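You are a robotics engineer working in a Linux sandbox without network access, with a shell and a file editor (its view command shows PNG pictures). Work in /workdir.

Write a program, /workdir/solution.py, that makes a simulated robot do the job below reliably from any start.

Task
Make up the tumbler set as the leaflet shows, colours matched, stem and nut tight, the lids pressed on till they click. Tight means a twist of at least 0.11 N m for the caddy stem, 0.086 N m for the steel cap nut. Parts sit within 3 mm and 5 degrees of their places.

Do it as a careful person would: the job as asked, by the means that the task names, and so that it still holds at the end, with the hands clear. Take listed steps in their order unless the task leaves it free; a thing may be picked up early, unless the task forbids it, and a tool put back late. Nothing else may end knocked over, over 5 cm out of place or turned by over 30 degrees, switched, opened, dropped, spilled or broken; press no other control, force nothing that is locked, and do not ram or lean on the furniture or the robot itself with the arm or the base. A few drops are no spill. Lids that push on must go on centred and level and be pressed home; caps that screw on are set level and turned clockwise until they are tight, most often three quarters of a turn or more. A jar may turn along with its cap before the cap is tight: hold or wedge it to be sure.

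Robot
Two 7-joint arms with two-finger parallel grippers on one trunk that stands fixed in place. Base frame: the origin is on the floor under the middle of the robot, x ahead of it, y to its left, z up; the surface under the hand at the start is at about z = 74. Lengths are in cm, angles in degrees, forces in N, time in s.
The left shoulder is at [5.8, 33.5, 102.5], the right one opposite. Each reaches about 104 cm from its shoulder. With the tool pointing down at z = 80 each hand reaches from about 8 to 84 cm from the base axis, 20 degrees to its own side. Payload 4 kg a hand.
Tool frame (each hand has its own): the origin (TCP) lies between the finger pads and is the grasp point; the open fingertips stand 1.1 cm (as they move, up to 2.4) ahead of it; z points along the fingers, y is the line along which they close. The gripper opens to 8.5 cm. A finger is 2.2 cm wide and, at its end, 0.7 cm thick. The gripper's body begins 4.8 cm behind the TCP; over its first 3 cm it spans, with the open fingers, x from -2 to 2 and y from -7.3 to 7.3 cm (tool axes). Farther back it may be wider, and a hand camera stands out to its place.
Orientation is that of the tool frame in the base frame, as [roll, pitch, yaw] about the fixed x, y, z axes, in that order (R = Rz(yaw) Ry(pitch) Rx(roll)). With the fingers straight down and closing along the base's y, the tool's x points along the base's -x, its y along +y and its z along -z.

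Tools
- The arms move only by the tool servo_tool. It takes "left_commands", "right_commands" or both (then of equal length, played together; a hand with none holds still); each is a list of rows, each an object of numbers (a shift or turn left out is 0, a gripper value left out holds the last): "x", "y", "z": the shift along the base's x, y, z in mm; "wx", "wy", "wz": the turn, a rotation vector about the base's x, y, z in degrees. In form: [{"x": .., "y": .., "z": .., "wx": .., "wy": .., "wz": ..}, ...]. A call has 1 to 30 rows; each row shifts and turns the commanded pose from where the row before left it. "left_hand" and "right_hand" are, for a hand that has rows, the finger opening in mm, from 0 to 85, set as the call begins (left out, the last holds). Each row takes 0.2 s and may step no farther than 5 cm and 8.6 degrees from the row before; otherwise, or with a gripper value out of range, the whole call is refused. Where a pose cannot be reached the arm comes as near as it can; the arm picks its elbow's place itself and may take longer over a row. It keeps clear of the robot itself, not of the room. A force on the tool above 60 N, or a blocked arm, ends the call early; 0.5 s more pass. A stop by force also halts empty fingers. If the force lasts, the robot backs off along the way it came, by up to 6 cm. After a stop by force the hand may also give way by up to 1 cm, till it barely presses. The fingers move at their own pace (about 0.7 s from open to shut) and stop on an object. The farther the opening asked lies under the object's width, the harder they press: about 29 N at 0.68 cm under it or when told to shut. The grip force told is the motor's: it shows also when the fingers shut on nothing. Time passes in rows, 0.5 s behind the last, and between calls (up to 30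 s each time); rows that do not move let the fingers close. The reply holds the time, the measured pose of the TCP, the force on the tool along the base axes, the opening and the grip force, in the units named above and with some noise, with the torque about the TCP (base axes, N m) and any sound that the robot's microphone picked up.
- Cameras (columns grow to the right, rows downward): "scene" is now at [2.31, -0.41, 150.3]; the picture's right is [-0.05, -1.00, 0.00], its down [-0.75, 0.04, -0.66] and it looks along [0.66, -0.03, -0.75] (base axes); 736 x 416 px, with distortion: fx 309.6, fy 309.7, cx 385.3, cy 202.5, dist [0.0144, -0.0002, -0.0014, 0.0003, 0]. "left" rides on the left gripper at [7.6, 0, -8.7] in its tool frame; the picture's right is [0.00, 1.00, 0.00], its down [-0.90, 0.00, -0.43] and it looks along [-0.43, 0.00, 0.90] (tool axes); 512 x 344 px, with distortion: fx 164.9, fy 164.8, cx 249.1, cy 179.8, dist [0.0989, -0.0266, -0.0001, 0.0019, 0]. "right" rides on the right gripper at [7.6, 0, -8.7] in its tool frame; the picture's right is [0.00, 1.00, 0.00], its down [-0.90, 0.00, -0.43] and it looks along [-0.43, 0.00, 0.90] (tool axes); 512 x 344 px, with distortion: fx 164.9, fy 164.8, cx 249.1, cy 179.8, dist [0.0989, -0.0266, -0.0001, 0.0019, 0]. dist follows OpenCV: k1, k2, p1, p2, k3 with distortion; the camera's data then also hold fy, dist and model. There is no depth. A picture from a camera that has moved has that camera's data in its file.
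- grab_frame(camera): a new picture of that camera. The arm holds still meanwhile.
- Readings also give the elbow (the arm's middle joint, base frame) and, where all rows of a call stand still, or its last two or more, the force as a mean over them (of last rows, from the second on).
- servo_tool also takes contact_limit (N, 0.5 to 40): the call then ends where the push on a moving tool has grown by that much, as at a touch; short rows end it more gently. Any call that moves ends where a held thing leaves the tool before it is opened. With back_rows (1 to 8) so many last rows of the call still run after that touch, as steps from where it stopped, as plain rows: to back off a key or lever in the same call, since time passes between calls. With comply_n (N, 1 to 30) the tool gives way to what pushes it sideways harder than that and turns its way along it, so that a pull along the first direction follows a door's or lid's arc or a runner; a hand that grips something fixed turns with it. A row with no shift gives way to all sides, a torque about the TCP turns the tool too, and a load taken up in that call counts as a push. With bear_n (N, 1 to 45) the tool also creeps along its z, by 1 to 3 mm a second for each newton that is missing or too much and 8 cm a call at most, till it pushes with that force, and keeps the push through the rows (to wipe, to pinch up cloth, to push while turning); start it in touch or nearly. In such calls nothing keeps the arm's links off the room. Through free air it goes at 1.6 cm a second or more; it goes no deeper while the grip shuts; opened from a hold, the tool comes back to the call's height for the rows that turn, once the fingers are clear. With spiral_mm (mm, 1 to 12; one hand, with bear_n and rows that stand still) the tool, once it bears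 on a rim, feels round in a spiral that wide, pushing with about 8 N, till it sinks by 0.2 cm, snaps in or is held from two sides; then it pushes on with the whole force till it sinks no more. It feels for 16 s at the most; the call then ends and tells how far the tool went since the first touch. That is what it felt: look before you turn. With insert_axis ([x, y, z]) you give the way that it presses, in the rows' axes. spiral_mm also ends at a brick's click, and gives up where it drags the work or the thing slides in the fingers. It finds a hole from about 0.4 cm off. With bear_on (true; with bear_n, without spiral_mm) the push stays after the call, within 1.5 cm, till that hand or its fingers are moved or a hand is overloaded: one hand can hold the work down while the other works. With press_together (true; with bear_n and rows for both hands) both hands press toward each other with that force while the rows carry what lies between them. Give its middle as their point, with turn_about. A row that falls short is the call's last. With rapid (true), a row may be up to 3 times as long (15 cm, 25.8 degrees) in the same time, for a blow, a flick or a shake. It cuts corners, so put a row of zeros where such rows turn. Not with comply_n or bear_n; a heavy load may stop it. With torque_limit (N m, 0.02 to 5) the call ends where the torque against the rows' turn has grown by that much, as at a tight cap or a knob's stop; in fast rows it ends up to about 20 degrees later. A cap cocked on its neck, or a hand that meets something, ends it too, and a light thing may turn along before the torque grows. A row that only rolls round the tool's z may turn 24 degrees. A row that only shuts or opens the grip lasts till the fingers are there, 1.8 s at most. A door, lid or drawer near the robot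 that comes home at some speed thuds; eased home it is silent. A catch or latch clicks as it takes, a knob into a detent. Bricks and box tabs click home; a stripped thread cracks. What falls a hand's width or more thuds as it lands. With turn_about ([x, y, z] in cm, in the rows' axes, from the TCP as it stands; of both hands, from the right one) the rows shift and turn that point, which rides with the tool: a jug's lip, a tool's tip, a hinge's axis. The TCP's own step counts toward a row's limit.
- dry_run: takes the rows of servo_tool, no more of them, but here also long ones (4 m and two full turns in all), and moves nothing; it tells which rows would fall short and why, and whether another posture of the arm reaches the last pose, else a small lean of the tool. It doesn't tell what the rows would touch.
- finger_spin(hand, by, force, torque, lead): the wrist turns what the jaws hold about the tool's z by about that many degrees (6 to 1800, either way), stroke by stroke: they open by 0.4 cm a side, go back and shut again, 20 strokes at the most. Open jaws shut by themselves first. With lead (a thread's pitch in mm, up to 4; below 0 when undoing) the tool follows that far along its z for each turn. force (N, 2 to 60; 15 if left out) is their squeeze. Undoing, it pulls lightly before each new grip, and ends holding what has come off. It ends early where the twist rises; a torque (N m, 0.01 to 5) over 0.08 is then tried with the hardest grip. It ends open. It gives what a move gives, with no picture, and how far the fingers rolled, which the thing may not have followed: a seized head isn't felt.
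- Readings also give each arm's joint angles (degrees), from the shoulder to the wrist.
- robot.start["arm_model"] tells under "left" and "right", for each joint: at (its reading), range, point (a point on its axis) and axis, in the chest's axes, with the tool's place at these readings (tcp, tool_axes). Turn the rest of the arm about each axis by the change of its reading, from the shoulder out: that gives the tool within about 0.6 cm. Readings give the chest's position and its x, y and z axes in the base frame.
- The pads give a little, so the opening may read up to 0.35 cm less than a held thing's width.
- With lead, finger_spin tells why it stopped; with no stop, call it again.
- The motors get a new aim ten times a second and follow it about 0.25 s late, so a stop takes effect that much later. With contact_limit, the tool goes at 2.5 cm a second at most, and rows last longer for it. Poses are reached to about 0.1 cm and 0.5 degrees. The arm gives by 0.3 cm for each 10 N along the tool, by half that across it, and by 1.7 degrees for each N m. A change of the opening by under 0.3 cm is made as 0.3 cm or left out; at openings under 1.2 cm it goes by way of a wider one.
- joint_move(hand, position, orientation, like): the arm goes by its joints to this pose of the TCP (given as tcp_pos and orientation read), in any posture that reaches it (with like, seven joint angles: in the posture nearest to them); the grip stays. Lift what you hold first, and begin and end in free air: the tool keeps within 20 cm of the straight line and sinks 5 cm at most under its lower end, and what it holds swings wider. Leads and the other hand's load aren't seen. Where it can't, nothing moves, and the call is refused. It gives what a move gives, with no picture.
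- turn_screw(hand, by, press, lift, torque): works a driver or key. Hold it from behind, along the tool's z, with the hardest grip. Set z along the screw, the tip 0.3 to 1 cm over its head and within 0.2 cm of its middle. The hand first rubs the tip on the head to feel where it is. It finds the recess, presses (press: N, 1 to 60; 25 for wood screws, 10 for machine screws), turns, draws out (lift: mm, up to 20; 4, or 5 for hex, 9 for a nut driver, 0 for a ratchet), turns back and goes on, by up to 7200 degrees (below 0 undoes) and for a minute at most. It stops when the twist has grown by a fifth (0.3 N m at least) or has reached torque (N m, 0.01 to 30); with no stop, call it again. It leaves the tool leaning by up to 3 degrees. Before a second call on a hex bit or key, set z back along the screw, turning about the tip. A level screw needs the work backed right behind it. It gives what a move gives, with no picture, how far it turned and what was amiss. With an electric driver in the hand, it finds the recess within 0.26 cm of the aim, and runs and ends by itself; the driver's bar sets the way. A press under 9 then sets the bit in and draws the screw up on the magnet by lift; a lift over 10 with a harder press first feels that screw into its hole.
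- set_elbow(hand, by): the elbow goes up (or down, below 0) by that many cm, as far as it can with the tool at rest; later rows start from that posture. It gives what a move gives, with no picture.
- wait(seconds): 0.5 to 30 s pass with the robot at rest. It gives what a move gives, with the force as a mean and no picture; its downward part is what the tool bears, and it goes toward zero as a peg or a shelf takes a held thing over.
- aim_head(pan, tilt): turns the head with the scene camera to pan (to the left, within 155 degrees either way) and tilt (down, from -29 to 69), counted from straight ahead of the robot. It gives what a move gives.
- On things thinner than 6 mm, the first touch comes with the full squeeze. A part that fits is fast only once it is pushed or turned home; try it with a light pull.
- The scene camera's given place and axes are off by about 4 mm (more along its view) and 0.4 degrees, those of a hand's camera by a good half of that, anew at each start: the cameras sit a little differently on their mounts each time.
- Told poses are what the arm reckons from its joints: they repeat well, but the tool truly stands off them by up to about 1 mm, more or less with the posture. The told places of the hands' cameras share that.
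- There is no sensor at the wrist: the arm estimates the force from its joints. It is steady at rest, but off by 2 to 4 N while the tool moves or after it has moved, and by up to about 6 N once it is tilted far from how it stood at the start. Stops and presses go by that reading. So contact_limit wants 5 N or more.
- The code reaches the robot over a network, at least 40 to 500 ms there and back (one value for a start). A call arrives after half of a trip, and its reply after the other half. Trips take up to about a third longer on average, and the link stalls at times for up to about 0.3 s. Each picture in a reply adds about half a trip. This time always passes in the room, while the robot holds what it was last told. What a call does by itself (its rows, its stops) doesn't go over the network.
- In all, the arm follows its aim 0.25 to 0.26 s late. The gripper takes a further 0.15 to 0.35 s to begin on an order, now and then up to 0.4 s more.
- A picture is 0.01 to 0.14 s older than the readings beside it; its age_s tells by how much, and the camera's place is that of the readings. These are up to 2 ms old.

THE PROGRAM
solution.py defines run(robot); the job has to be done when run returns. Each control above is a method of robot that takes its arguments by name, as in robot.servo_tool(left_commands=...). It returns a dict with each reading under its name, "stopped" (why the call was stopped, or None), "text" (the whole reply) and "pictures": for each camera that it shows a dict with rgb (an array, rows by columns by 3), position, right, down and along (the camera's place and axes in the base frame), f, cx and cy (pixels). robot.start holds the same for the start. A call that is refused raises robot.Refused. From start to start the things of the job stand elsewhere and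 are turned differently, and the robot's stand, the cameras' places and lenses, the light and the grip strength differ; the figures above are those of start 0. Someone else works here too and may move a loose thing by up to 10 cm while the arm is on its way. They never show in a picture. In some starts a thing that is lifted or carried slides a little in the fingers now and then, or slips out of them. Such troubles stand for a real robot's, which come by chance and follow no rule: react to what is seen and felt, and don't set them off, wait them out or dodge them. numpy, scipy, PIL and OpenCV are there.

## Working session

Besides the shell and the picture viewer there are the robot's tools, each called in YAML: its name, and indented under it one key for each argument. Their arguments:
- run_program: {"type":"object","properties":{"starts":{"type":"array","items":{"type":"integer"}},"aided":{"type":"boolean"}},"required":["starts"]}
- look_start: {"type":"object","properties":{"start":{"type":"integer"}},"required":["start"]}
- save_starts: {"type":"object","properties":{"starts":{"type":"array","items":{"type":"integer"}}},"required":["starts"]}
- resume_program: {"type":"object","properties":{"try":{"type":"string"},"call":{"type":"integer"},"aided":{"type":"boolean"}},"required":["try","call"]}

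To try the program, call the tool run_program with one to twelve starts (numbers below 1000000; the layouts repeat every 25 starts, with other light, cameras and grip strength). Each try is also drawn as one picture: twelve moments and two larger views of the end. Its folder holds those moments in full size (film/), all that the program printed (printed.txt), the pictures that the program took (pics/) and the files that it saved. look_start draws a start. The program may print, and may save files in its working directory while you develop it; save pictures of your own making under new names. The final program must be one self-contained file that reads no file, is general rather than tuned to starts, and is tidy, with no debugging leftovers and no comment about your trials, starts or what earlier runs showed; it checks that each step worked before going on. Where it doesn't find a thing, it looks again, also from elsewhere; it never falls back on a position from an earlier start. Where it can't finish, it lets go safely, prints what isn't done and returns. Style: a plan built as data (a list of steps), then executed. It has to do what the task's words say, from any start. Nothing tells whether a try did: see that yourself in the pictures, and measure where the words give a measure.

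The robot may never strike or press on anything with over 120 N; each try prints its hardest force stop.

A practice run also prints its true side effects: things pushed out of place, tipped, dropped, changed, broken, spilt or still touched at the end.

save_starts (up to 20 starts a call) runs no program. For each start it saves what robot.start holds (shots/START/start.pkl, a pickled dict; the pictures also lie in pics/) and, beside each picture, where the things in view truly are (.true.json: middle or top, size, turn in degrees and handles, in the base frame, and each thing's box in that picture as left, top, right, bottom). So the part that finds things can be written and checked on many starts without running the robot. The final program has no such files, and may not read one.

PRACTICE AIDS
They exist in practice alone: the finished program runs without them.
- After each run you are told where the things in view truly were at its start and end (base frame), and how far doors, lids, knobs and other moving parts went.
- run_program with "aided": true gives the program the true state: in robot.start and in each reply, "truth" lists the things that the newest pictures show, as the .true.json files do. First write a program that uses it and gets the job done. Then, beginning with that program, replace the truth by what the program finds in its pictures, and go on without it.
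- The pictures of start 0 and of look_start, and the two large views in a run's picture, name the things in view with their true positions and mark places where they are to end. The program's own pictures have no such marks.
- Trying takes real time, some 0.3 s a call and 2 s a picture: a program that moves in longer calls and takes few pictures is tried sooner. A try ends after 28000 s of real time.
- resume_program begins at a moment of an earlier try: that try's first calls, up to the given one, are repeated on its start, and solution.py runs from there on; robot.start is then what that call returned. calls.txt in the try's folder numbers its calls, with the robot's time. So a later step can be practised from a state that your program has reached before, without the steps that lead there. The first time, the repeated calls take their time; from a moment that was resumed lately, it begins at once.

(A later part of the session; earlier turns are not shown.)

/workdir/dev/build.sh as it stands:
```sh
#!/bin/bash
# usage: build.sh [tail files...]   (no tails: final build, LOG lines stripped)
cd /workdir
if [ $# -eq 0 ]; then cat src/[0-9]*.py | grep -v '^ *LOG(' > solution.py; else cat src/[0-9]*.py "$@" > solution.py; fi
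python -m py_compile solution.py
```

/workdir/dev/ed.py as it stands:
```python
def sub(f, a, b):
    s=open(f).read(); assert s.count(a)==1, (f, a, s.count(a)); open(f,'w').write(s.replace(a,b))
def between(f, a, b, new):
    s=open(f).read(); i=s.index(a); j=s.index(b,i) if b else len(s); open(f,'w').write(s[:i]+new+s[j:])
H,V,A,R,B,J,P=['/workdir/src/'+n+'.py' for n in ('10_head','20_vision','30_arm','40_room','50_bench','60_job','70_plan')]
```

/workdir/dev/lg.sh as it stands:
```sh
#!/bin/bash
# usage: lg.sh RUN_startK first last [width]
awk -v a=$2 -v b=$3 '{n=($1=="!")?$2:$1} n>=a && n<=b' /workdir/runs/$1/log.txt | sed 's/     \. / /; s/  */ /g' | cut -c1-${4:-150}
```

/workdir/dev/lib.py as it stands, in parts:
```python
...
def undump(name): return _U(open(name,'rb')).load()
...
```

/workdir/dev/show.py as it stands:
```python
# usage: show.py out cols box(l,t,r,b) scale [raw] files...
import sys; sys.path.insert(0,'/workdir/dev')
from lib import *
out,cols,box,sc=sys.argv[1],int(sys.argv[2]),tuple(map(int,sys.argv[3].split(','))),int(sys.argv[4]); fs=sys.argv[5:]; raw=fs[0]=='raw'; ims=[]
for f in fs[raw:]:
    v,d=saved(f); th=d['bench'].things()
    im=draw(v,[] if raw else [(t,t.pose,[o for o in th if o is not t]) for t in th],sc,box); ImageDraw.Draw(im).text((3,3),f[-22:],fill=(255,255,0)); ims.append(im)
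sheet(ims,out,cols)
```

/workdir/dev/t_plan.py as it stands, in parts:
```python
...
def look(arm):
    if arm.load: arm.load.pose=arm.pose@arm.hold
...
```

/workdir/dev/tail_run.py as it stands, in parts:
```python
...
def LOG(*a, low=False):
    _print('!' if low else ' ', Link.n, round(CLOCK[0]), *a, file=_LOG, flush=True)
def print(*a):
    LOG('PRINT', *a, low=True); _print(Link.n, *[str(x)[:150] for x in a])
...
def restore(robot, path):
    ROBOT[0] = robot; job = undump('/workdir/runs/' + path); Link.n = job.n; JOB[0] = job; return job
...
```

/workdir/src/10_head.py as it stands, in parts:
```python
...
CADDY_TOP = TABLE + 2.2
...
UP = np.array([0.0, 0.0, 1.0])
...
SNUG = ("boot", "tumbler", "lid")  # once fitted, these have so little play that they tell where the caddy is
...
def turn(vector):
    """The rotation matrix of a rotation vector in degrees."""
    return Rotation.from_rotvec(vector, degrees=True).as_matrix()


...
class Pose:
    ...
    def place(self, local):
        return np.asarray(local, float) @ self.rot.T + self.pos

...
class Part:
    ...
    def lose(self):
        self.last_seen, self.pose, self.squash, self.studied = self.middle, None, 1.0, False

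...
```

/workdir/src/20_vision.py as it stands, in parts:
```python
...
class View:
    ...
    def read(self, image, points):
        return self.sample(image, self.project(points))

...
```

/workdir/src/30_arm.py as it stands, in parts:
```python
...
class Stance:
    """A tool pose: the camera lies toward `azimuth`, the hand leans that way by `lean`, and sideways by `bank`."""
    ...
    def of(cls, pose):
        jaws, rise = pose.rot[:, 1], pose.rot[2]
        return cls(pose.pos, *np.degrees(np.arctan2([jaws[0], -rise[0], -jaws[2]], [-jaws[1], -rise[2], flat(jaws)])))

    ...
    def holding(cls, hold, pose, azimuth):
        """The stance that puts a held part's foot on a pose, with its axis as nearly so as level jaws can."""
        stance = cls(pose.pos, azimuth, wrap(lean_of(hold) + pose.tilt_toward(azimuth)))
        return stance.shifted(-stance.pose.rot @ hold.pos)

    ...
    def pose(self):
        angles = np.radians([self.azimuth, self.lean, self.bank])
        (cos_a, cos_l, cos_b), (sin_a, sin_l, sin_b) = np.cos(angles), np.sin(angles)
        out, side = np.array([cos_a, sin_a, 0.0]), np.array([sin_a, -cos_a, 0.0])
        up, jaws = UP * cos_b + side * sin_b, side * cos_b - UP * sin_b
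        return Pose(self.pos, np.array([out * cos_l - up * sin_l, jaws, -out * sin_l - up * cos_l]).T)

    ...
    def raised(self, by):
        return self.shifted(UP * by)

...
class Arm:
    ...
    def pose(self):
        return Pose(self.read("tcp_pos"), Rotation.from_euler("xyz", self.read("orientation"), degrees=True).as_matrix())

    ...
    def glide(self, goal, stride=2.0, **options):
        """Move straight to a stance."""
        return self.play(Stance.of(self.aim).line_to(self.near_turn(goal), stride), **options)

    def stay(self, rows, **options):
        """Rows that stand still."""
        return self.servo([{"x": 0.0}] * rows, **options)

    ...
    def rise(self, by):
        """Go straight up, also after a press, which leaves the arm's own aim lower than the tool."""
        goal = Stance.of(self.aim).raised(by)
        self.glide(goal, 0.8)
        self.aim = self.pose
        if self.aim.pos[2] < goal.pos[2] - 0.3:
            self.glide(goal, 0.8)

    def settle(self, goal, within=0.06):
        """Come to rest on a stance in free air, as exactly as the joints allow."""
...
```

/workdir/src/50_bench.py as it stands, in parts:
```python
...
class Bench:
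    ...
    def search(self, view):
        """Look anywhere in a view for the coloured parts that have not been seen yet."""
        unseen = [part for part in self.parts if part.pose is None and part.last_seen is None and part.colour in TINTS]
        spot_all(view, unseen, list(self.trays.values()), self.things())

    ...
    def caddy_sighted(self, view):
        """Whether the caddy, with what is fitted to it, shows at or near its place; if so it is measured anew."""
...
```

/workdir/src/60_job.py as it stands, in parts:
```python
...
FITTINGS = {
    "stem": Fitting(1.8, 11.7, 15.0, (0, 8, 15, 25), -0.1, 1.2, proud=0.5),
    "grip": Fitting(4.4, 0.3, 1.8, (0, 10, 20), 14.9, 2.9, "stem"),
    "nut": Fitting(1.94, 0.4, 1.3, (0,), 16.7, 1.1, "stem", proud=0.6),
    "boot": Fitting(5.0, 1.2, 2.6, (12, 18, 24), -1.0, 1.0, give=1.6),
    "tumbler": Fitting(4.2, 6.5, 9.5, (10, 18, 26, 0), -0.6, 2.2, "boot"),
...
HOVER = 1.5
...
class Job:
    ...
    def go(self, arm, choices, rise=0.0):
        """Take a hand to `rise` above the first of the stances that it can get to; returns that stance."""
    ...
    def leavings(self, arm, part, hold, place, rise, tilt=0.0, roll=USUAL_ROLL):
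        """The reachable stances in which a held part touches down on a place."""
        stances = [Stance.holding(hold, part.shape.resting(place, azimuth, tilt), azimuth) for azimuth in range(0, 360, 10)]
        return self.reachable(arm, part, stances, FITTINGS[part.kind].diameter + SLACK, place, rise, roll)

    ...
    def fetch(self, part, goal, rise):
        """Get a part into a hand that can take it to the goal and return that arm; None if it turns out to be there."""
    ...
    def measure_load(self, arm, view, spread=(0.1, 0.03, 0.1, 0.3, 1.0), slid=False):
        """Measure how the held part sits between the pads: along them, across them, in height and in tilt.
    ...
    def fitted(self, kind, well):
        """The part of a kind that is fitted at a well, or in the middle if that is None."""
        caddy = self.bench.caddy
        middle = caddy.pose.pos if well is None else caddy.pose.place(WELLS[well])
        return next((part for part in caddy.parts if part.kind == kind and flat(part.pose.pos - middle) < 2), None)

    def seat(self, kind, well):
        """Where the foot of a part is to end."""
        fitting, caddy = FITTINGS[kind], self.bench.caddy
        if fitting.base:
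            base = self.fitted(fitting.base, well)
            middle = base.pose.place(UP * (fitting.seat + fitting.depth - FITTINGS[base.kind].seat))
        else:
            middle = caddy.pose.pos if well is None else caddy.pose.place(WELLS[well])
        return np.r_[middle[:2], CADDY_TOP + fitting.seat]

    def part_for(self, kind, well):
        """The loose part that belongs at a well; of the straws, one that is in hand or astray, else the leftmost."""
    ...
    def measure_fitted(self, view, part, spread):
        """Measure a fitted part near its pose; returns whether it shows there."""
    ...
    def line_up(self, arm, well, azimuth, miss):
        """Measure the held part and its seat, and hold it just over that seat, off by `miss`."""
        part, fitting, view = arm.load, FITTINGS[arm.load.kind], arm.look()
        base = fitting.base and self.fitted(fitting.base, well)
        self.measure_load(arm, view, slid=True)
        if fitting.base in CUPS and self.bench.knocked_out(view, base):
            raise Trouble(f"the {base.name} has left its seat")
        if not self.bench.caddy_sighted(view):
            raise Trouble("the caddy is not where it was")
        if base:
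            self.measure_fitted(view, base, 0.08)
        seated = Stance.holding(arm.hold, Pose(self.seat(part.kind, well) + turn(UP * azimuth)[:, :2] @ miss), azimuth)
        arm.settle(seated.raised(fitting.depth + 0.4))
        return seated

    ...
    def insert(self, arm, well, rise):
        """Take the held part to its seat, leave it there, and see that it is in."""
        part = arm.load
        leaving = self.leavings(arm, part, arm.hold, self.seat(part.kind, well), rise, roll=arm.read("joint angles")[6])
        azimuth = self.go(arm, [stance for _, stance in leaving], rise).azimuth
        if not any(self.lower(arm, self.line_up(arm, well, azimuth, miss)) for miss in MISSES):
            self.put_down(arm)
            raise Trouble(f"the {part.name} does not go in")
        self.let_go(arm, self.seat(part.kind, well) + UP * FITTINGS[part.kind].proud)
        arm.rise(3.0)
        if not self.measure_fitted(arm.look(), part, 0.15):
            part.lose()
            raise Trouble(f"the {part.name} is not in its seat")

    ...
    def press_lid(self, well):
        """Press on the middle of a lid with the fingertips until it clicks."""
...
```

```bash
cd /workdir && export OMP_NUM_THREADS=1 && R=runs/037_start && python dev/show.py /tmp/a.png 4 190,130,320,280 3 raw ${R}12/v217.pkl ${R}12/v293.pkl ${R}12/v299.pkl ${R}12/v303.pkl ${R}12/v308.pkl ${R}14/v361.pkl ${R}14/v371.pkl ${R}14/v378.pkl; bash dev/lg.sh 037_start14 275 316 130 | grep -v "set_e\|servo"
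```

```text
 277 512 fitted grip [-0.03 -0.01 -0.09] 0.1 0.84 88
 277 512 CHECKPOINT 04
 277 512 STEP 4 set the cap nut on cpu 21
 278 516 route right [[58, -11, 97, 140, -1, 0], [65, -28, 93, 180, 20, 0], [70, -40, 82, 190, 30, 0]]
 281 521 sight nut [ 0.06 0.05 -0. ] 0.0 0.75
 287 532 grip nut right [ 69.78 -39.74 77.63 -170. 30. 0. ] 30 [0.56 0. 3.17] 1.96 43.8
 288 532 load nut 0.5 34 [-0.02 0.01 0. ] 0.05
 289 535 route right [[70, -40, 82, -170, 30, 0], [64, -4, 115, -151, 30, 0], [53, 4, 89, -134, 0, 0], [51, 0, 79, -120, 30, 0]]
 294 550 load nut 0.76 34 [0.05 0.02 0. ] 0.7
 294 550 far 0.54 39 [ 0.63 -0. -0.44] 5.31
! 294 550 put down nut [52. 1.05 74. ] 0 [ 51.49 0.09 77.04 -120. 29.5 0. ]
 299 563 route right [[51, 0, 81, -120, 30, 0], [52, 1, 81, -250, 0, 0]]
 303 571 sight nut [0.04 0.03 0. ] 0.0 0.57
 307 579 grip nut right [ 52.05 1.05 76.8 110. -0. 0. ] 0 [0. 0. 2.8] 1.96 43.9
 308 579 load nut 0.59 32 [0.1 0.01 0. ] 0.05
 309 582 route right [[52, 1, 81, 110, 0, 0], [54, -7, 98, 100, 0, 0], [58, -11, 98, 90, 0, 0]]
 312 588 load nut 0.74 31 [-0.02 0.01 0.01] 0.26
 312 588 far 0.61 36 [ 0.08 -0.01 -0.45] 6.73
 312 588 caddy 2 [-0.02 0.09 0. ] -2.4 0.99 155
 312 588 fitted stem [0.06 0.09 0. ] 0.2 0.62 58
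! 315 594 lower nut 0.41
```

View /tmp/a.png

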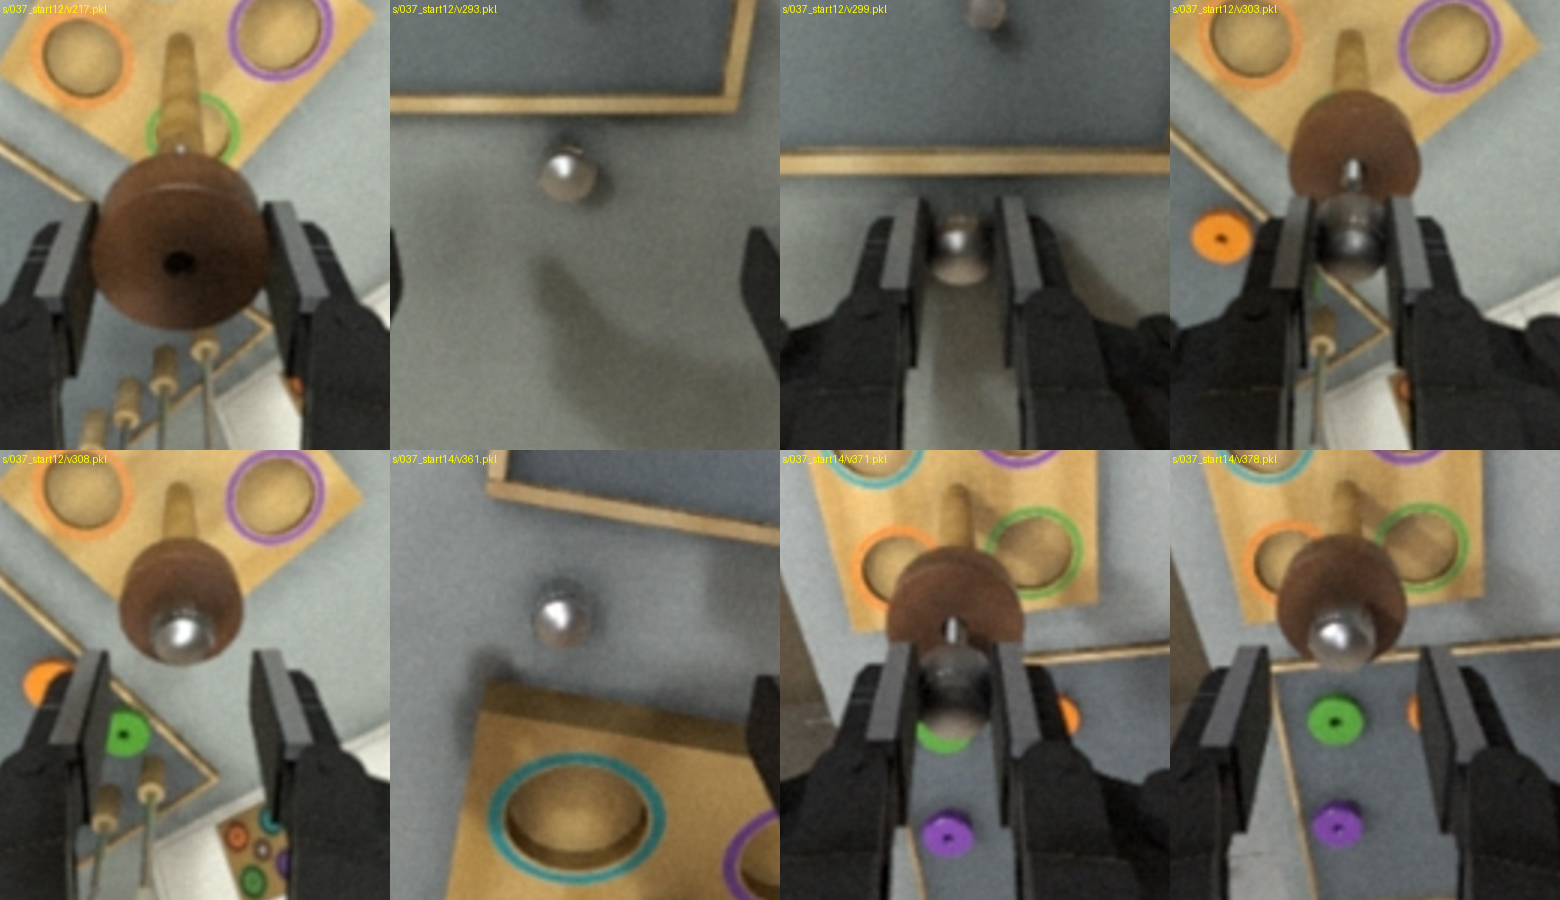

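```bash
cd /workdir && export OMP_NUM_THREADS=1 && bash dev/lg.sh 037_start14 312 378 130 | grep  "touch\|lower\|fitted\|caddy\|load" | cut -c1-110 | sed "s/servo r {'contact_limit': 6}//" | head -52
```

```text
 312 588 load nut 0.74 31 [-0.02 0.01 0.01] 0.26
 312 588 caddy 2 [-0.02 0.09 0. ] -2.4 0.99 155
 312 588 fitted stem [0.06 0.09 0. ] 0.2 0.62 58
 315 594  [57.96, -10.65, 96.76] F [-2.1, 0.1, -0.7] w 1.96 44.0 stopped in row 8 
! 315 594 lower nut 0.41
 317 596 load nut 0.74 31 [-0. 0.01 0.02] 0.2
 317 596 caddy 2 [-0.01 0. -0. ] -2.3 0.99 156
 317 596 fitted stem [-0.04 0.07 0. ] 0.2 0.98 59
 321 604  [57.97, -10.61, 96.74] F [-2.3, 0.0, -0.8] w 1.96 43.8 stopped in row 8 
! 321 604 lower nut 0.41
 323 605 load nut 0.69 32 [ 0.01 0.01 -0. ] 0.23
 323 605 caddy 2 [-0.01 0. 0. ] -2.3 0.99 156
 323 605 fitted stem [ 0. 0.06 -0. ] 0.2 0.84 61
 325 610  [57.95, -10.66, 96.74] F [-0.2, -0.8, -0.6] w 1.96 43.9 stopped in row 8
! 325 610 lower nut 0.41
 327 611 load nut 0.72 32 [-0.02 0.01 0. ] 0.26
 327 611 caddy 2 [ 0.02 -0.02 0. ] -2.3 1.0 156
 327 611 fitted stem [-0.01 0.06 0. ] 0.2 0.85 62
 330 617  [57.97, -10.31, 96.75] F [-1.9, -0.4, -0.2] w 1.91 44.2 stopped in row 7
! 330 617 lower nut 0.42
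 332 618 load nut 0.69 29 [0. 0.01 0.01] 0.22
 332 618 caddy 2 [-0.01 0.01 -0. ] -2.3 1.0 157
 332 618 fitted stem [-0.01 0.06 0. ] 0.2 0.95 62
 334 623  [57.79, -10.44, 96.75] F [-0.2, -1.7, -1.1] w 1.91 43.8 stopped in row 8
! 334 623 lower nut 0.43
 336 625 load nut 0.72 29 [0. 0.01 0.01] 0.18
 336 625 caddy 2 [-0. 0.03 -0. ] -2.3 0.99 157
 336 625 fitted stem [0.04 0.06 0. ] 0.2 0.72 65
 340 632  [58.03, -10.35, 96.72] F [-2.6, 0.7, 0.9] w 1.91 43.5 stopped in row 7 (
! 340 632 lower nut 0.41
 342 634 load nut 0.69 29 [ 0.01 0. -0. ] 0.52
 342 634 caddy 2 [-0. -0.02 0. ] -2.3 0.99 157
 342 634 fitted stem [-0.02 0.05 0. ] 0.3 0.86 66
 345 640  [57.96, -10.63, 96.75] F [-2.3, -0.7, -0.5] w 1.91 44.5 stopped in row 8
! 345 640 lower nut 0.43
 347 641 load nut 0.7 30 [-0. 0.01 0. ] 0.09
 347 641 caddy 2 [ 0.03 -0.02 -0. ] -2.3 0.99 156
 347 641 fitted stem [-0.01 0.03 0. ] 0.4 0.9 69
 349 646  [57.96, -10.08, 96.74] F [-1.2, -1.3, -1.8] w 1.91 43.8 stopped in row 7
! 349 646 lower nut 0.43
 353 654 load nut 0.6 30 [-0. 0. 0.01] 0.14
 355 660 servo r {'contact_limit': 5} [51.94, 1.14, 76.85] F [0.2, 1.2, -0.8] w 1.91 43.5 stopped in row 17 (r
! 367 679 load nut 0.31 26 [ 0.05 -0. -0. ] 0.1
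 371 688 load nut 0.46 26 [ 0.05 -0.01 0.03] 0.18
 371 688 caddy 2 [-0.02 0.02 -0. ] -2.3 0.99 157
 371 688 fitted stem [ 0.05 -0.11 -0. ] 0.5 0.94 62
 375 697  [57.97, -10.63, 96.33] F [-0.9, -1.9, -0.4] w 1.87 43.7 stopped in row 9
 375 697 lower nut 0.05
! 378 700 fitted nut [ 0. -0.11 0.02] 0.0 0.4 40
```

```bash
cd /workdir && export OMP_NUM_THREADS=1 && cat > dev/t_seat.py <<'EOF'
import sys,re,os; sys.path.insert(0,'/workdir/dev')
from lib import *
import lib; lib.KINDS+=('Band',)
for d in sorted(glob.glob('runs/03[457]_start*')):
    L=open(d+'/log.txt').read().split('\n'); out=d[5:]
    for i,l in enumerate(L):
        m=re.match(r'[! ] (\d+) \d+ lower (grip|nut) (\S+)',l)
        if m and float(m[3])<0.25:
            n=int(m[1]); tcp=np.array(re.search(r'\[(.*?)\] F',L[i-1])[1].split(','),float)
            f=sorted(f for f in glob.glob(d+'/v*.pkl') if int(os.path.basename(f)[1:-4])<=n)[-1]; D=undump(f); b=D['bench']
            part=tcp+D['hand'][0].rot@D['hold'].pos; R=turn(UP*Stance.of(D['hand'][0]).azimuth)
            stem=b.part('stem').pose.place(UP*17.9)
            tr=[t for t in D['truth'] or [] if 'caddy' in t['name'] and 'grip' not in t['name']]
            out+=f" | {m[2]} cad {((part-b.caddy.pose.pos)@R)[:2]} stem {((part-stem)@R)[:2]}"
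    print(out)
EOF
python dev/t_seat.py
```

```text
034_start1 | grip cad [-0.08  0.01] stem [-0.13  0.05] | nut cad [0.03 0.09] stem [0.03 0.07]
034_start2 | grip cad [-0.05 -0.04] stem [-0.12  0.02] | nut cad [-0.04 -0.08] stem [ 0.05 -0.09]
035_start0 | grip cad [-0.1  -0.05] stem [-0.11 -0.03] | nut cad [-0.53  0.18] stem [-0.5   0.14]
035_start3 | grip cad [-0.06 -0.  ] stem [-0.14  0.02] | nut cad [-0.02 -0.13] stem [ 0.02 -0.1 ]
035_start5 | grip cad [-0.05 -0.08] stem [-0.07 -0.08] | nut cad [-0.04 -0.02] stem [ 0.03 -0.09]
035_start6 | grip cad [ 0.04 -0.  ] stem [-0.05  0.03] | nut cad [ 0.03 -0.06] stem [-0.06 -0.05]
035_start7
035_start8 | grip cad [-0. -0.] stem [0.01 0.06] | nut cad [-0.01  0.04] stem [-0.01  0.01]
037_start10 | grip cad [-0.05 -0.02] stem [-0.04  0.06] | nut cad [-0.05  0.04] stem [0.03 0.03]
037_start11
037_start12 | grip cad [-0.1   0.02] stem [-0.09  0.  ] | nut cad [0.18 0.02] stem [ 0.2  -0.07]
037_start13 | grip cad [-0.12  0.01] stem [-0.1   0.04] | nut cad [-0.03 -0.07] stem [ 0.03 -0.04]
037_start14 | grip cad [-0.03 -0.05] stem [-0.06 -0.03] | nut cad [ 0.28 -0.02] stem [-0.14  0.01]
037_start15 | grip cad [0.02 0.03] stem [-0.03  0.03] | nut cad [-0.02  0.06] stem [0.01 0.05]
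037_start16 | grip cad [-0.04 -0.08] stem [-0.04 -0.07] | nut cad [-0.   -0.01] stem [-0.01  0.05]
037_start17 | grip cad [-0.15 -0.03] stem [-0.15  0.03] | nut cad [-0.08 -0.07] stem [ 0.04 -0.08]
037_start3 | grip cad [ 0.01 -0.08] stem [-0.08 -0.06] | nut cad [-0.08  0.01] stem [-0.07  0.02]
037_start4 | grip cad [-0.02 -0.01] stem [-0.04  0.03] | nut cad [-0.14 -0.06] stem [-0.47 -0.03]
037_start7 | grip cad [-0.01 -0.01] stem [-0.12 -0.03] | nut cad [-0.   0.1] stem [-0.01  0.03]
037_start9 | grip cad [0.   0.06] stem [-0.07  0.07] | nut cad [ 0.37 -0.01] stem [ 0.22 -0.1 ]
```

```bash
cd /workdir && grep "CHECKPOINT" runs/037_start12/log.txt | head -5 && cat > dev/e23.py <<'EOF'

def run(robot):
    job = restore(robot, '037_start12/ck_03.pkl'); b = job.bench
    for kind, well in (('grip', None), ('nut', None), ('boot', 3), ('tumbler', 3), ('lid', 3), ('straw', 3)):
        part, f = job.part_for(kind, well), FITTINGS[kind]; rise = f.depth + HOVER
        arm = job.fetch(part, job.seat(kind, well), rise)
        leaving = job.leavings(arm, part, arm.hold, job.seat(kind, well), rise, roll=arm.read("joint angles")[6])
        azimuth = job.go(arm, [s for _, s in leaving], rise).azimuth
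        job.measure_load(arm, arm.look(), slid=True)
        for miss in ((0.35, 0.1), (-0.5, 0), (0, 0)):
            b.caddy_sighted(arm.look())
            seat = job.seat(kind, well) if well else np.r_[b.caddy.pose.pos[:2], CADDY_TOP + f.seat]
            seated = Stance.holding(arm.hold, Pose(seat + turn(UP * azimuth)[:, :2] @ miss), azimuth)
            arm.settle(seated.raised(f.depth + 0.4))
            arm.glide(seated.raised(max(f.depth - 1.0, f.proud - 0.4)), 0.15, contact_limit=6)
            p0 = arm.pose.pos; t0 = CLOCK[0]
            r = arm.stay(2, bear_n=8, spiral_mm=10, insert_axis=[0, 0, -1])
            LOG('SPIRAL', kind, miss, 'short', round(p0[2] - seated.pos[2] - f.proud, 2), '->', round(arm.pose.pos[2] - seated.pos[2] - f.proud, 2), 'moved', ((arm.pose.pos - p0) @ turn(UP * azimuth))[:2], round(CLOCK[0] - t0), r['stopped'], [l for l in r['text'].split('\n') if not l.startswith(('clock', 'left_', 'right_', 'chest', 'head', 'truth')) and 'joints allow' not in l], low=True)
            arm.rise(seated.pos[2] + rise - arm.pose.pos[2])
            job.measure_load(arm, arm.look(), slid=True)
        job.insert(arm, well, rise); b.caddy.parts.append(part)
        if kind == 'lid': job.press_lid(well)
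EOF
python - <<'EOF'
import sys; sys.path.insert(0,'/workdir/dev')
from ed import *
sub(J,'''        if fitting.base:
            base = self.fitted(fitting.base, well)
''','''        if fitting.base in SNUG:
            base = self.fitted(fitting.base, well)
''')
sub(J,'''        if base:
            self.measure_fitted(view, base, 0.08)
''','''        if fitting.base in SNUG:
            self.measure_fitted(view, base, 0.08)
''')
sub(J,'if not self.measure_fitted(arm.look(), part, 0.15):\n            part.lose()','if part.kind != "nut" and not self.measure_fitted(arm.look(), part, 0.15):\n            part.lose()')
EOF
bash dev/build.sh dev/tail_run.py dev/e23.py
```

```text
  0 0 CHECKPOINT 00
  49 86 CHECKPOINT 01
  69 122 CHECKPOINT 02
  202 309 CHECKPOINT 03
  289 449 CHECKPOINT 04
```

resume_program:
  try: "037_start12"
  call: 202
  aided: true

```text
start 12: the program crashed; ended at 777 s after 213 calls; force stops 0; side effects: tb cup teal on the floor; picture: runs/038_start12/film.png
truly, at the start (base frame, cm): tumbler caddy middle [65.8, -0.6, 75.6], turned -87.0 degrees; teal silicone boot middle [60.9, 33.5, 75.9], turned -90.0 degrees; teal tumbler middle [68.4, 25.5, 79.3], turned -90.0 degrees; steel straw middle [75.1, -18.0, 81.7], turned -90.0 degrees; orange silicone boot middle [53.4, 33.5, 75.9], turned -90.0 degrees; orange tumbler middle [76.1, 25.5, 79.3], turned -90.0 degrees; steel straw middle [75.1, -23.2, 81.7], turned -90.0 degrees; green silicone boot middle [60.9, 22.5, 75.9], turned -90.0 degrees; green tumbler middle [68.5, 35.0, 79.3], turned -179.0 degrees; steel straw middle [75.1, -28.4, 81.7], turned -90.0 degrees; purple silicone boot middle [53.4, 22.5, 75.9], turned -90.0 degrees; purple tumbler middle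 [76.1, 36.5, 79.3], turned -90.0 degrees; steel straw middle [75.1, -33.6, 81.7], turned -90.0 degrees; round caddy grip middle [69.3, -46.0, 74.9], turned -90.0 degrees; teal tumbler lid middle [57.0, -28.7, 75.4], turned -104.0 degrees; orange tumbler lid middle [63.3, -17.8, 75.4], turned -75.0 degrees
truly, at the end (base frame, cm): tumbler caddy middle [57.2, 0.3, 75.6], turned -89.0 degrees; teal silicone boot middle [52.8, 4.7, 76.5], turned -119.0 degrees; teal tumbler middle [34.3, -7.6, 2.1], turned -30.0 degrees; steel straw middle [75.1, -18.0, 81.7], turned -90.0 degrees; orange silicone boot middle [53.4, 33.5, 75.9], turned -90.0 degrees; orange tumbler middle [76.1, 25.5, 79.3], turned -90.0 degrees; steel straw middle [75.1, -23.2, 81.7], turned -90.0 degrees; green silicone boot middle [60.9, 22.5, 75.9], turned -90.0 degrees; green tumbler middle [68.5, 35.0, 79.3], turned -179.0 degrees; steel straw middle [75.1, -28.4, 81.7], turned -90.0 degrees; purple silicone boot middle [53.4, 22.5, 75.9], turned -90.0 degrees; purple tumbler middle [76.1, 36.5, 79.3], turned -90.0 degrees; steel straw middle [75.1, -33.6, 81.7], turned -90.0 degrees; round caddy grip middle [57.2, 0.3, 92.0], turned -60.0 degrees; teal tumbler lid middle [57.0, -28.7, 75.4], turned -105.0 degrees; orange tumbler lid middle [63.3, -17.8, 75.4], turned -75.0 degrees
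Traceback (most recent call last):
  File "solution.py", line 2342, in run
    job.insert(arm, well, rise); b.caddy.parts.append(part)
    ~~~~~~~~~~^^^^^^^^^^^^^^^^^
  File "solution.py", line 2065, in insert
    raise Trouble(f"the {part.name} is not in its seat")
<run_path>.Trouble: the teal tumbler is not in its seat
```

```bash
cd /workdir; grep "SPIRAL\|lower\|PRINT\|  far\|load \|caddy [0-9]" runs/038_start12/log.txt | cut -c1-330 | grep -v "  far\|caddy [0-9].* 0.9\| 1.0 1"; tail -32 runs/038_start12/log.txt | sed 's/     \. / /; s/  */ /g' | cut -c1-150
```

```text
  213 329 load grip 0.61 69 [-0.06 -0.02  0.  ] 0.17
  217 342 load grip 0.73 67 [ 0.07 -0.01 -0.04] 0.35
! 222 355 SPIRAL grip (0.35, 0.1) short 2.78 -> -0.03 moved [-0.49 -0.04] 8 stopped in row 2 (right hand): it sank and bears again, or is held from two sides; the commanded pose is now the measured one ['the right tool went since the first touch: [0.35, -0.36, -2.81]', 'stopped in row 2 (right hand): it sank and bears again, or 
  224 357 load grip 0.71 69 [ 0.03 -0.01 -0.02] 0.44
! 229 371 SPIRAL grip (-0.5, 0) short 2.75 -> -0.09 moved [0.39 0.05] 8 stopped in row 2 (right hand): it sank and bears again, or is held from two sides; the commanded pose is now the measured one ['the right tool went since the first touch: [-0.28, 0.28, -2.84]', 'stopped in row 2 (right hand): it sank and bears again, or is h
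  231 373 load grip 0.71 68 [ 0.02 -0.01  0.  ] 0.04
! 236 383 SPIRAL grip (0, 0) short 2.55 -> -0.09 moved [-0.06 -0.  ] 4 stopped in row 2 (right hand): it sank and bears again, or is held from two sides; the commanded pose is now the measured one ['the right tool went since the first touch: [0.03, -0.05, -2.63]', 'stopped in row 2 (right hand): it sank and bears again, or is he
  238 385 load grip 0.74 68 [-0. -0.  0.] 0.6
  241 388 load grip 0.81 68 [-0. -0. -0.] 0.27
  245 396 lower grip -0.08
! 259 418 load nut 0.3 27 [-0.03 -0.    0.  ] 0.15
! 263 430 load nut 0.33 27 [ 0.03 -0.01  0.02] 0.37
! 268 453 SPIRAL nut (0.35, 0.1) short 0.39 -> -0.1 moved [ 0.42 -0.13] 17 None ['the right tool went since the first touch: [-0.25, 0.33, -0.49]']
! 271 455 load nut 0.41 27 [ 0.01 -0.    0.01] 0.37
! 275 477 SPIRAL nut (-0.5, 0) short -0.39 -> -0.94 moved [ 0.35 -0.74] 17 None ['the right tool went since the first touch: [0.2, 0.75, -0.25]']
! 278 480 load nut 0.44 27 [-0.05 -0.01 -0.02] 0.24
! 282 491 SPIRAL nut (0, 0) short 0.07 -> -0.94 moved [-0.45 -0.05] 7 stopped in row 2 (right hand): it sank and bears again, or is held from two sides; the commanded pose is now the measured one ['the right tool went since the first touch: [0.36, -0.26, -1.01]', 'stopped in row 2 (right hand): it sank and bears again, or is hel
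  284 493 load nut 0.56 27 [-0.05 -0.01 -0.02] 0.48
  287 496 load nut 0.46 26 [ 0.01 -0.01  0.01] 0.19
  290 502 lower nut 0.03
  303 524 load teal boot 0.58 132 [ 0.15  0.02 -0.  ] 0.02
  308 534 load teal boot 0.63 117 [0.   0.   0.03] 0.26
! 312 551 SPIRAL boot (0.35, 0.1) short 0.76 -> -0.06 moved [ 0.69 -0.56] 12 stopped in row 2 (left hand): it sank and bears again, or is held from two sides; the commanded pose is now the measured one ['the left tool went since the first touch: [0.16, 0.88, -0.67]', 'stopped in row 2 (left hand): it sank and bears again, or is 
  314 552 load teal boot 0.53 113 [0.02 0.01 0.04] 0.58
! 315 552 caddy 3 [-0.26  0.3  -0.  ] 2.6 0.49 63
! 318 574 SPIRAL boot (-0.5, 0) short 0.76 -> -0.1 moved [ 0.83 -0.49] 17 None ['the left tool went since the first touch: [0.0, 0.94, -0.82]']
  321 576 load teal boot 0.55 103 [0.04 0.02 0.05] 0.47
  322 576 caddy 3 [ 0.29  0.29 -0.  ] 5.8 0.75 64
! 326 600 SPIRAL boot (0, 0) short 0.58 -> -0.12 moved [-0.39  0.33] 18 None ['the left tool went since the first touch: [-0.07, -0.51, -0.09]']
  329 602 load teal boot 0.64 95 [0.06 0.02 0.06] 0.84
  332 605 load teal boot 0.6 100 [0.01 0.02 0.  ] 0.55
! 336 612 lower teal boot 0.54
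  338 614 load teal boot 0.63 102 [ 0.01  0.02 -0.02] 0.5
! 342 621 lower teal boot 0.66
  344 622 load teal boot 0.63 102 [-0.01  0.01  0.01] 0.52
  348 629 lower teal boot 0.04
  381 685 load teal tumbler 0.69 89 [ 0.16  0.04 -0.09] 0.39
  385 692 load teal tumbler 0.74 91 [-0.17  0.06  0.01] 1.16
  386 692 caddy 4 [-0.08  0.07 -0.  ] 0.7 0.88 168
! 389 714 SPIRAL tumbler (0.35, 0.1) short 1.93 -> 1.3 moved [-0.3  -0.07] 17 None ['the left tool went since the first touch: [0.26, -0.11, -0.5]']
  392 716 load teal tumbler 0.52 89 [-0.18  0.01 -0.02] 1.04
  393 716 caddy 4 [ 0.  0. -0.] 0.7 0.85 148
! 397 739 SPIRAL tumbler (-0.5, 0) short 1.96 -> 1.33 moved [0.29 0.48] 17 None ['the left tool went since the first touch: [-0.51, -0.27, -0.54]']
! 400 742 load teal tumbler 0.38 82 [ 0.14  0.03 -0.1 ] 1.58
  401 742 caddy 4 [ 0.01  0.   -0.  ] 0.7 0.84 188
! 404 763 SPIRAL tumbler (0, 0) short 1.51 -> -0.2 moved [ 0.55 -0.17] 17 stopped in row 2 (left hand): it sank and bears again, or is held from two sides; the commanded pose is now the measured one ['the left tool went since the first touch: [-0.36, 0.39, -1.59]', 'stopped in row 2 (left hand): it sank and bears again, or is he
! 406 765 load teal tumbler 0.3 74 [-0.02 -0.03  0.04] 0.25
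! 409 768 load teal tumbler 0.26 74 [-0.01 -0.03  0.05] 0.54
  409 768 caddy 4 [ 0.04  0.02 -0.  ] 0.5 0.79 184
! 412 774 lower teal tumbler 0.23
 394 718 servo l [52.52, 4.62, 86.77] F [-1.5, 0.2, 0.9] w 4.12 29.3 
 395 720 servo l [52.57, 4.59, 86.83] F [-0.4, -0.8, 0.9] w 4.12 29.0 
 396 722 servo l {'contact_limit': 6} [52.54, 4.55, 86.19] F [0.0, -0.7, 2.7] w 4.12 28.0 stopped in row 8 (left hand): touch
! 397 739 servo l {'bear_n': 8, 'spiral_mm': 10, 'insert_axis': [0, 0, -1]} [52.05, 4.28, 85.56] F [0.9, -0.5, 8.9] w 4.12 28.5 the left tool went sin
! 397 739 SPIRAL tumbler (-0.5, 0) short 1.96 -> 1.33 moved [0.29 0.48] 17 None ['the left tool went since the first touch: [-0.51, -0.27, -0.54]']
 398 741 servo l [51.99, 4.38, 87.49] F [-0.6, 0.4, 0.0] w 4.12 28.8 
 399 742 servo l [52.05, 4.25, 87.97] F [-0.8, 0.1, -0.3] w 4.12 28.6 
! 400 742 load teal tumbler 0.38 82 [ 0.14 0.03 -0.1 ] 1.58
! 400 742 far 0.67 78 [1.56 0.02 0.23] 9.7
 401 742 caddy 4 [ 0.01 0. -0. ] 0.7 0.84 188
 402 744 servo l [52.11, 4.84, 86.8] F [-0.6, 0.0, 1.6] w 4.12 28.4 
 403 747 servo l {'contact_limit': 6} [52.07, 4.84, 85.74] F [-0.9, 0.2, 3.6] w 4.12 28.5 stopped in row 10 (left hand): touch
! 404 763 servo l {'bear_n': 8, 'spiral_mm': 10, 'insert_axis': [0, 0, -1]} [51.68, 5.26, 84.03] F [-0.3, 0.0, 2.9] w 4.12 28.5 the left tool went sin
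! 404 763 SPIRAL tumbler (0, 0) short 1.51 -> -0.2 moved [ 0.55 -0.17] 17 stopped in row 2 (left hand): it sank and bears again, or is held from two s
 405 765 servo l [51.65, 5.28, 87.85] F [-1.9, 0.1, -0.4] w 4.12 28.6 
! 406 765 load teal tumbler 0.3 74 [-0.02 -0.03 0.04] 0.25
! 406 765 far 0.69 70 [1.6 0.02 0.73] 9.85
 406 765 route left [[52, 5, 88, 151, 25, 0], [52, 5, 88, 150, 25, 0]]
 407 767 servo l [52.16, 4.86, 87.93] F [-2.0, 0.5, 1.4] w 4.12 28.8 
 408 768 servo l [52.16, 4.88, 87.95] F [-2.0, 0.4, 1.4] w 4.12 28.6 
! 409 768 load teal tumbler 0.26 74 [-0.01 -0.03 0.05] 0.54
! 409 768 far 0.58 72 [1.75 0.02 0.5 ] 7.83
 409 768 base teal boot 1.0
 409 768 caddy 4 [ 0.04 0.02 -0. ] 0.5 0.79 184
 409 768 fitted teal boot [0.11 0.02 0.02] 0.1 0.81 64
 410 770 servo l [52.31, 4.89, 86.85] F [-1.6, -0.5, 1.7] w 4.12 28.5 
 411 773 servo l {'contact_limit': 6} [52.34, 4.92, 85.46] F [-1.0, -0.2, 2.3] w 4.12 28.5 
 412 774 servo l {'contact_limit': 6} [52.33, 4.83, 84.46] F [-1.2, -0.1, 1.8] w 4.12 28.2 stopped in row 4 (left hand): touch
! 412 774 lower teal tumbler 0.23
 413 776 servo l {'left_hand': 60.0} [52.35, 4.88, 84.44] F [-0.6, 0.3, 1.3] w 6.03 0.1 
! 414 777 servo l [52.32, 4.9, 87.45] F [0.0, -0.2, -0.7] w 6.03 0.1 heard: thud
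! 415 777 fitted teal tumbler [-0.11 0.04 0.01] 0.1 0.22 88
```

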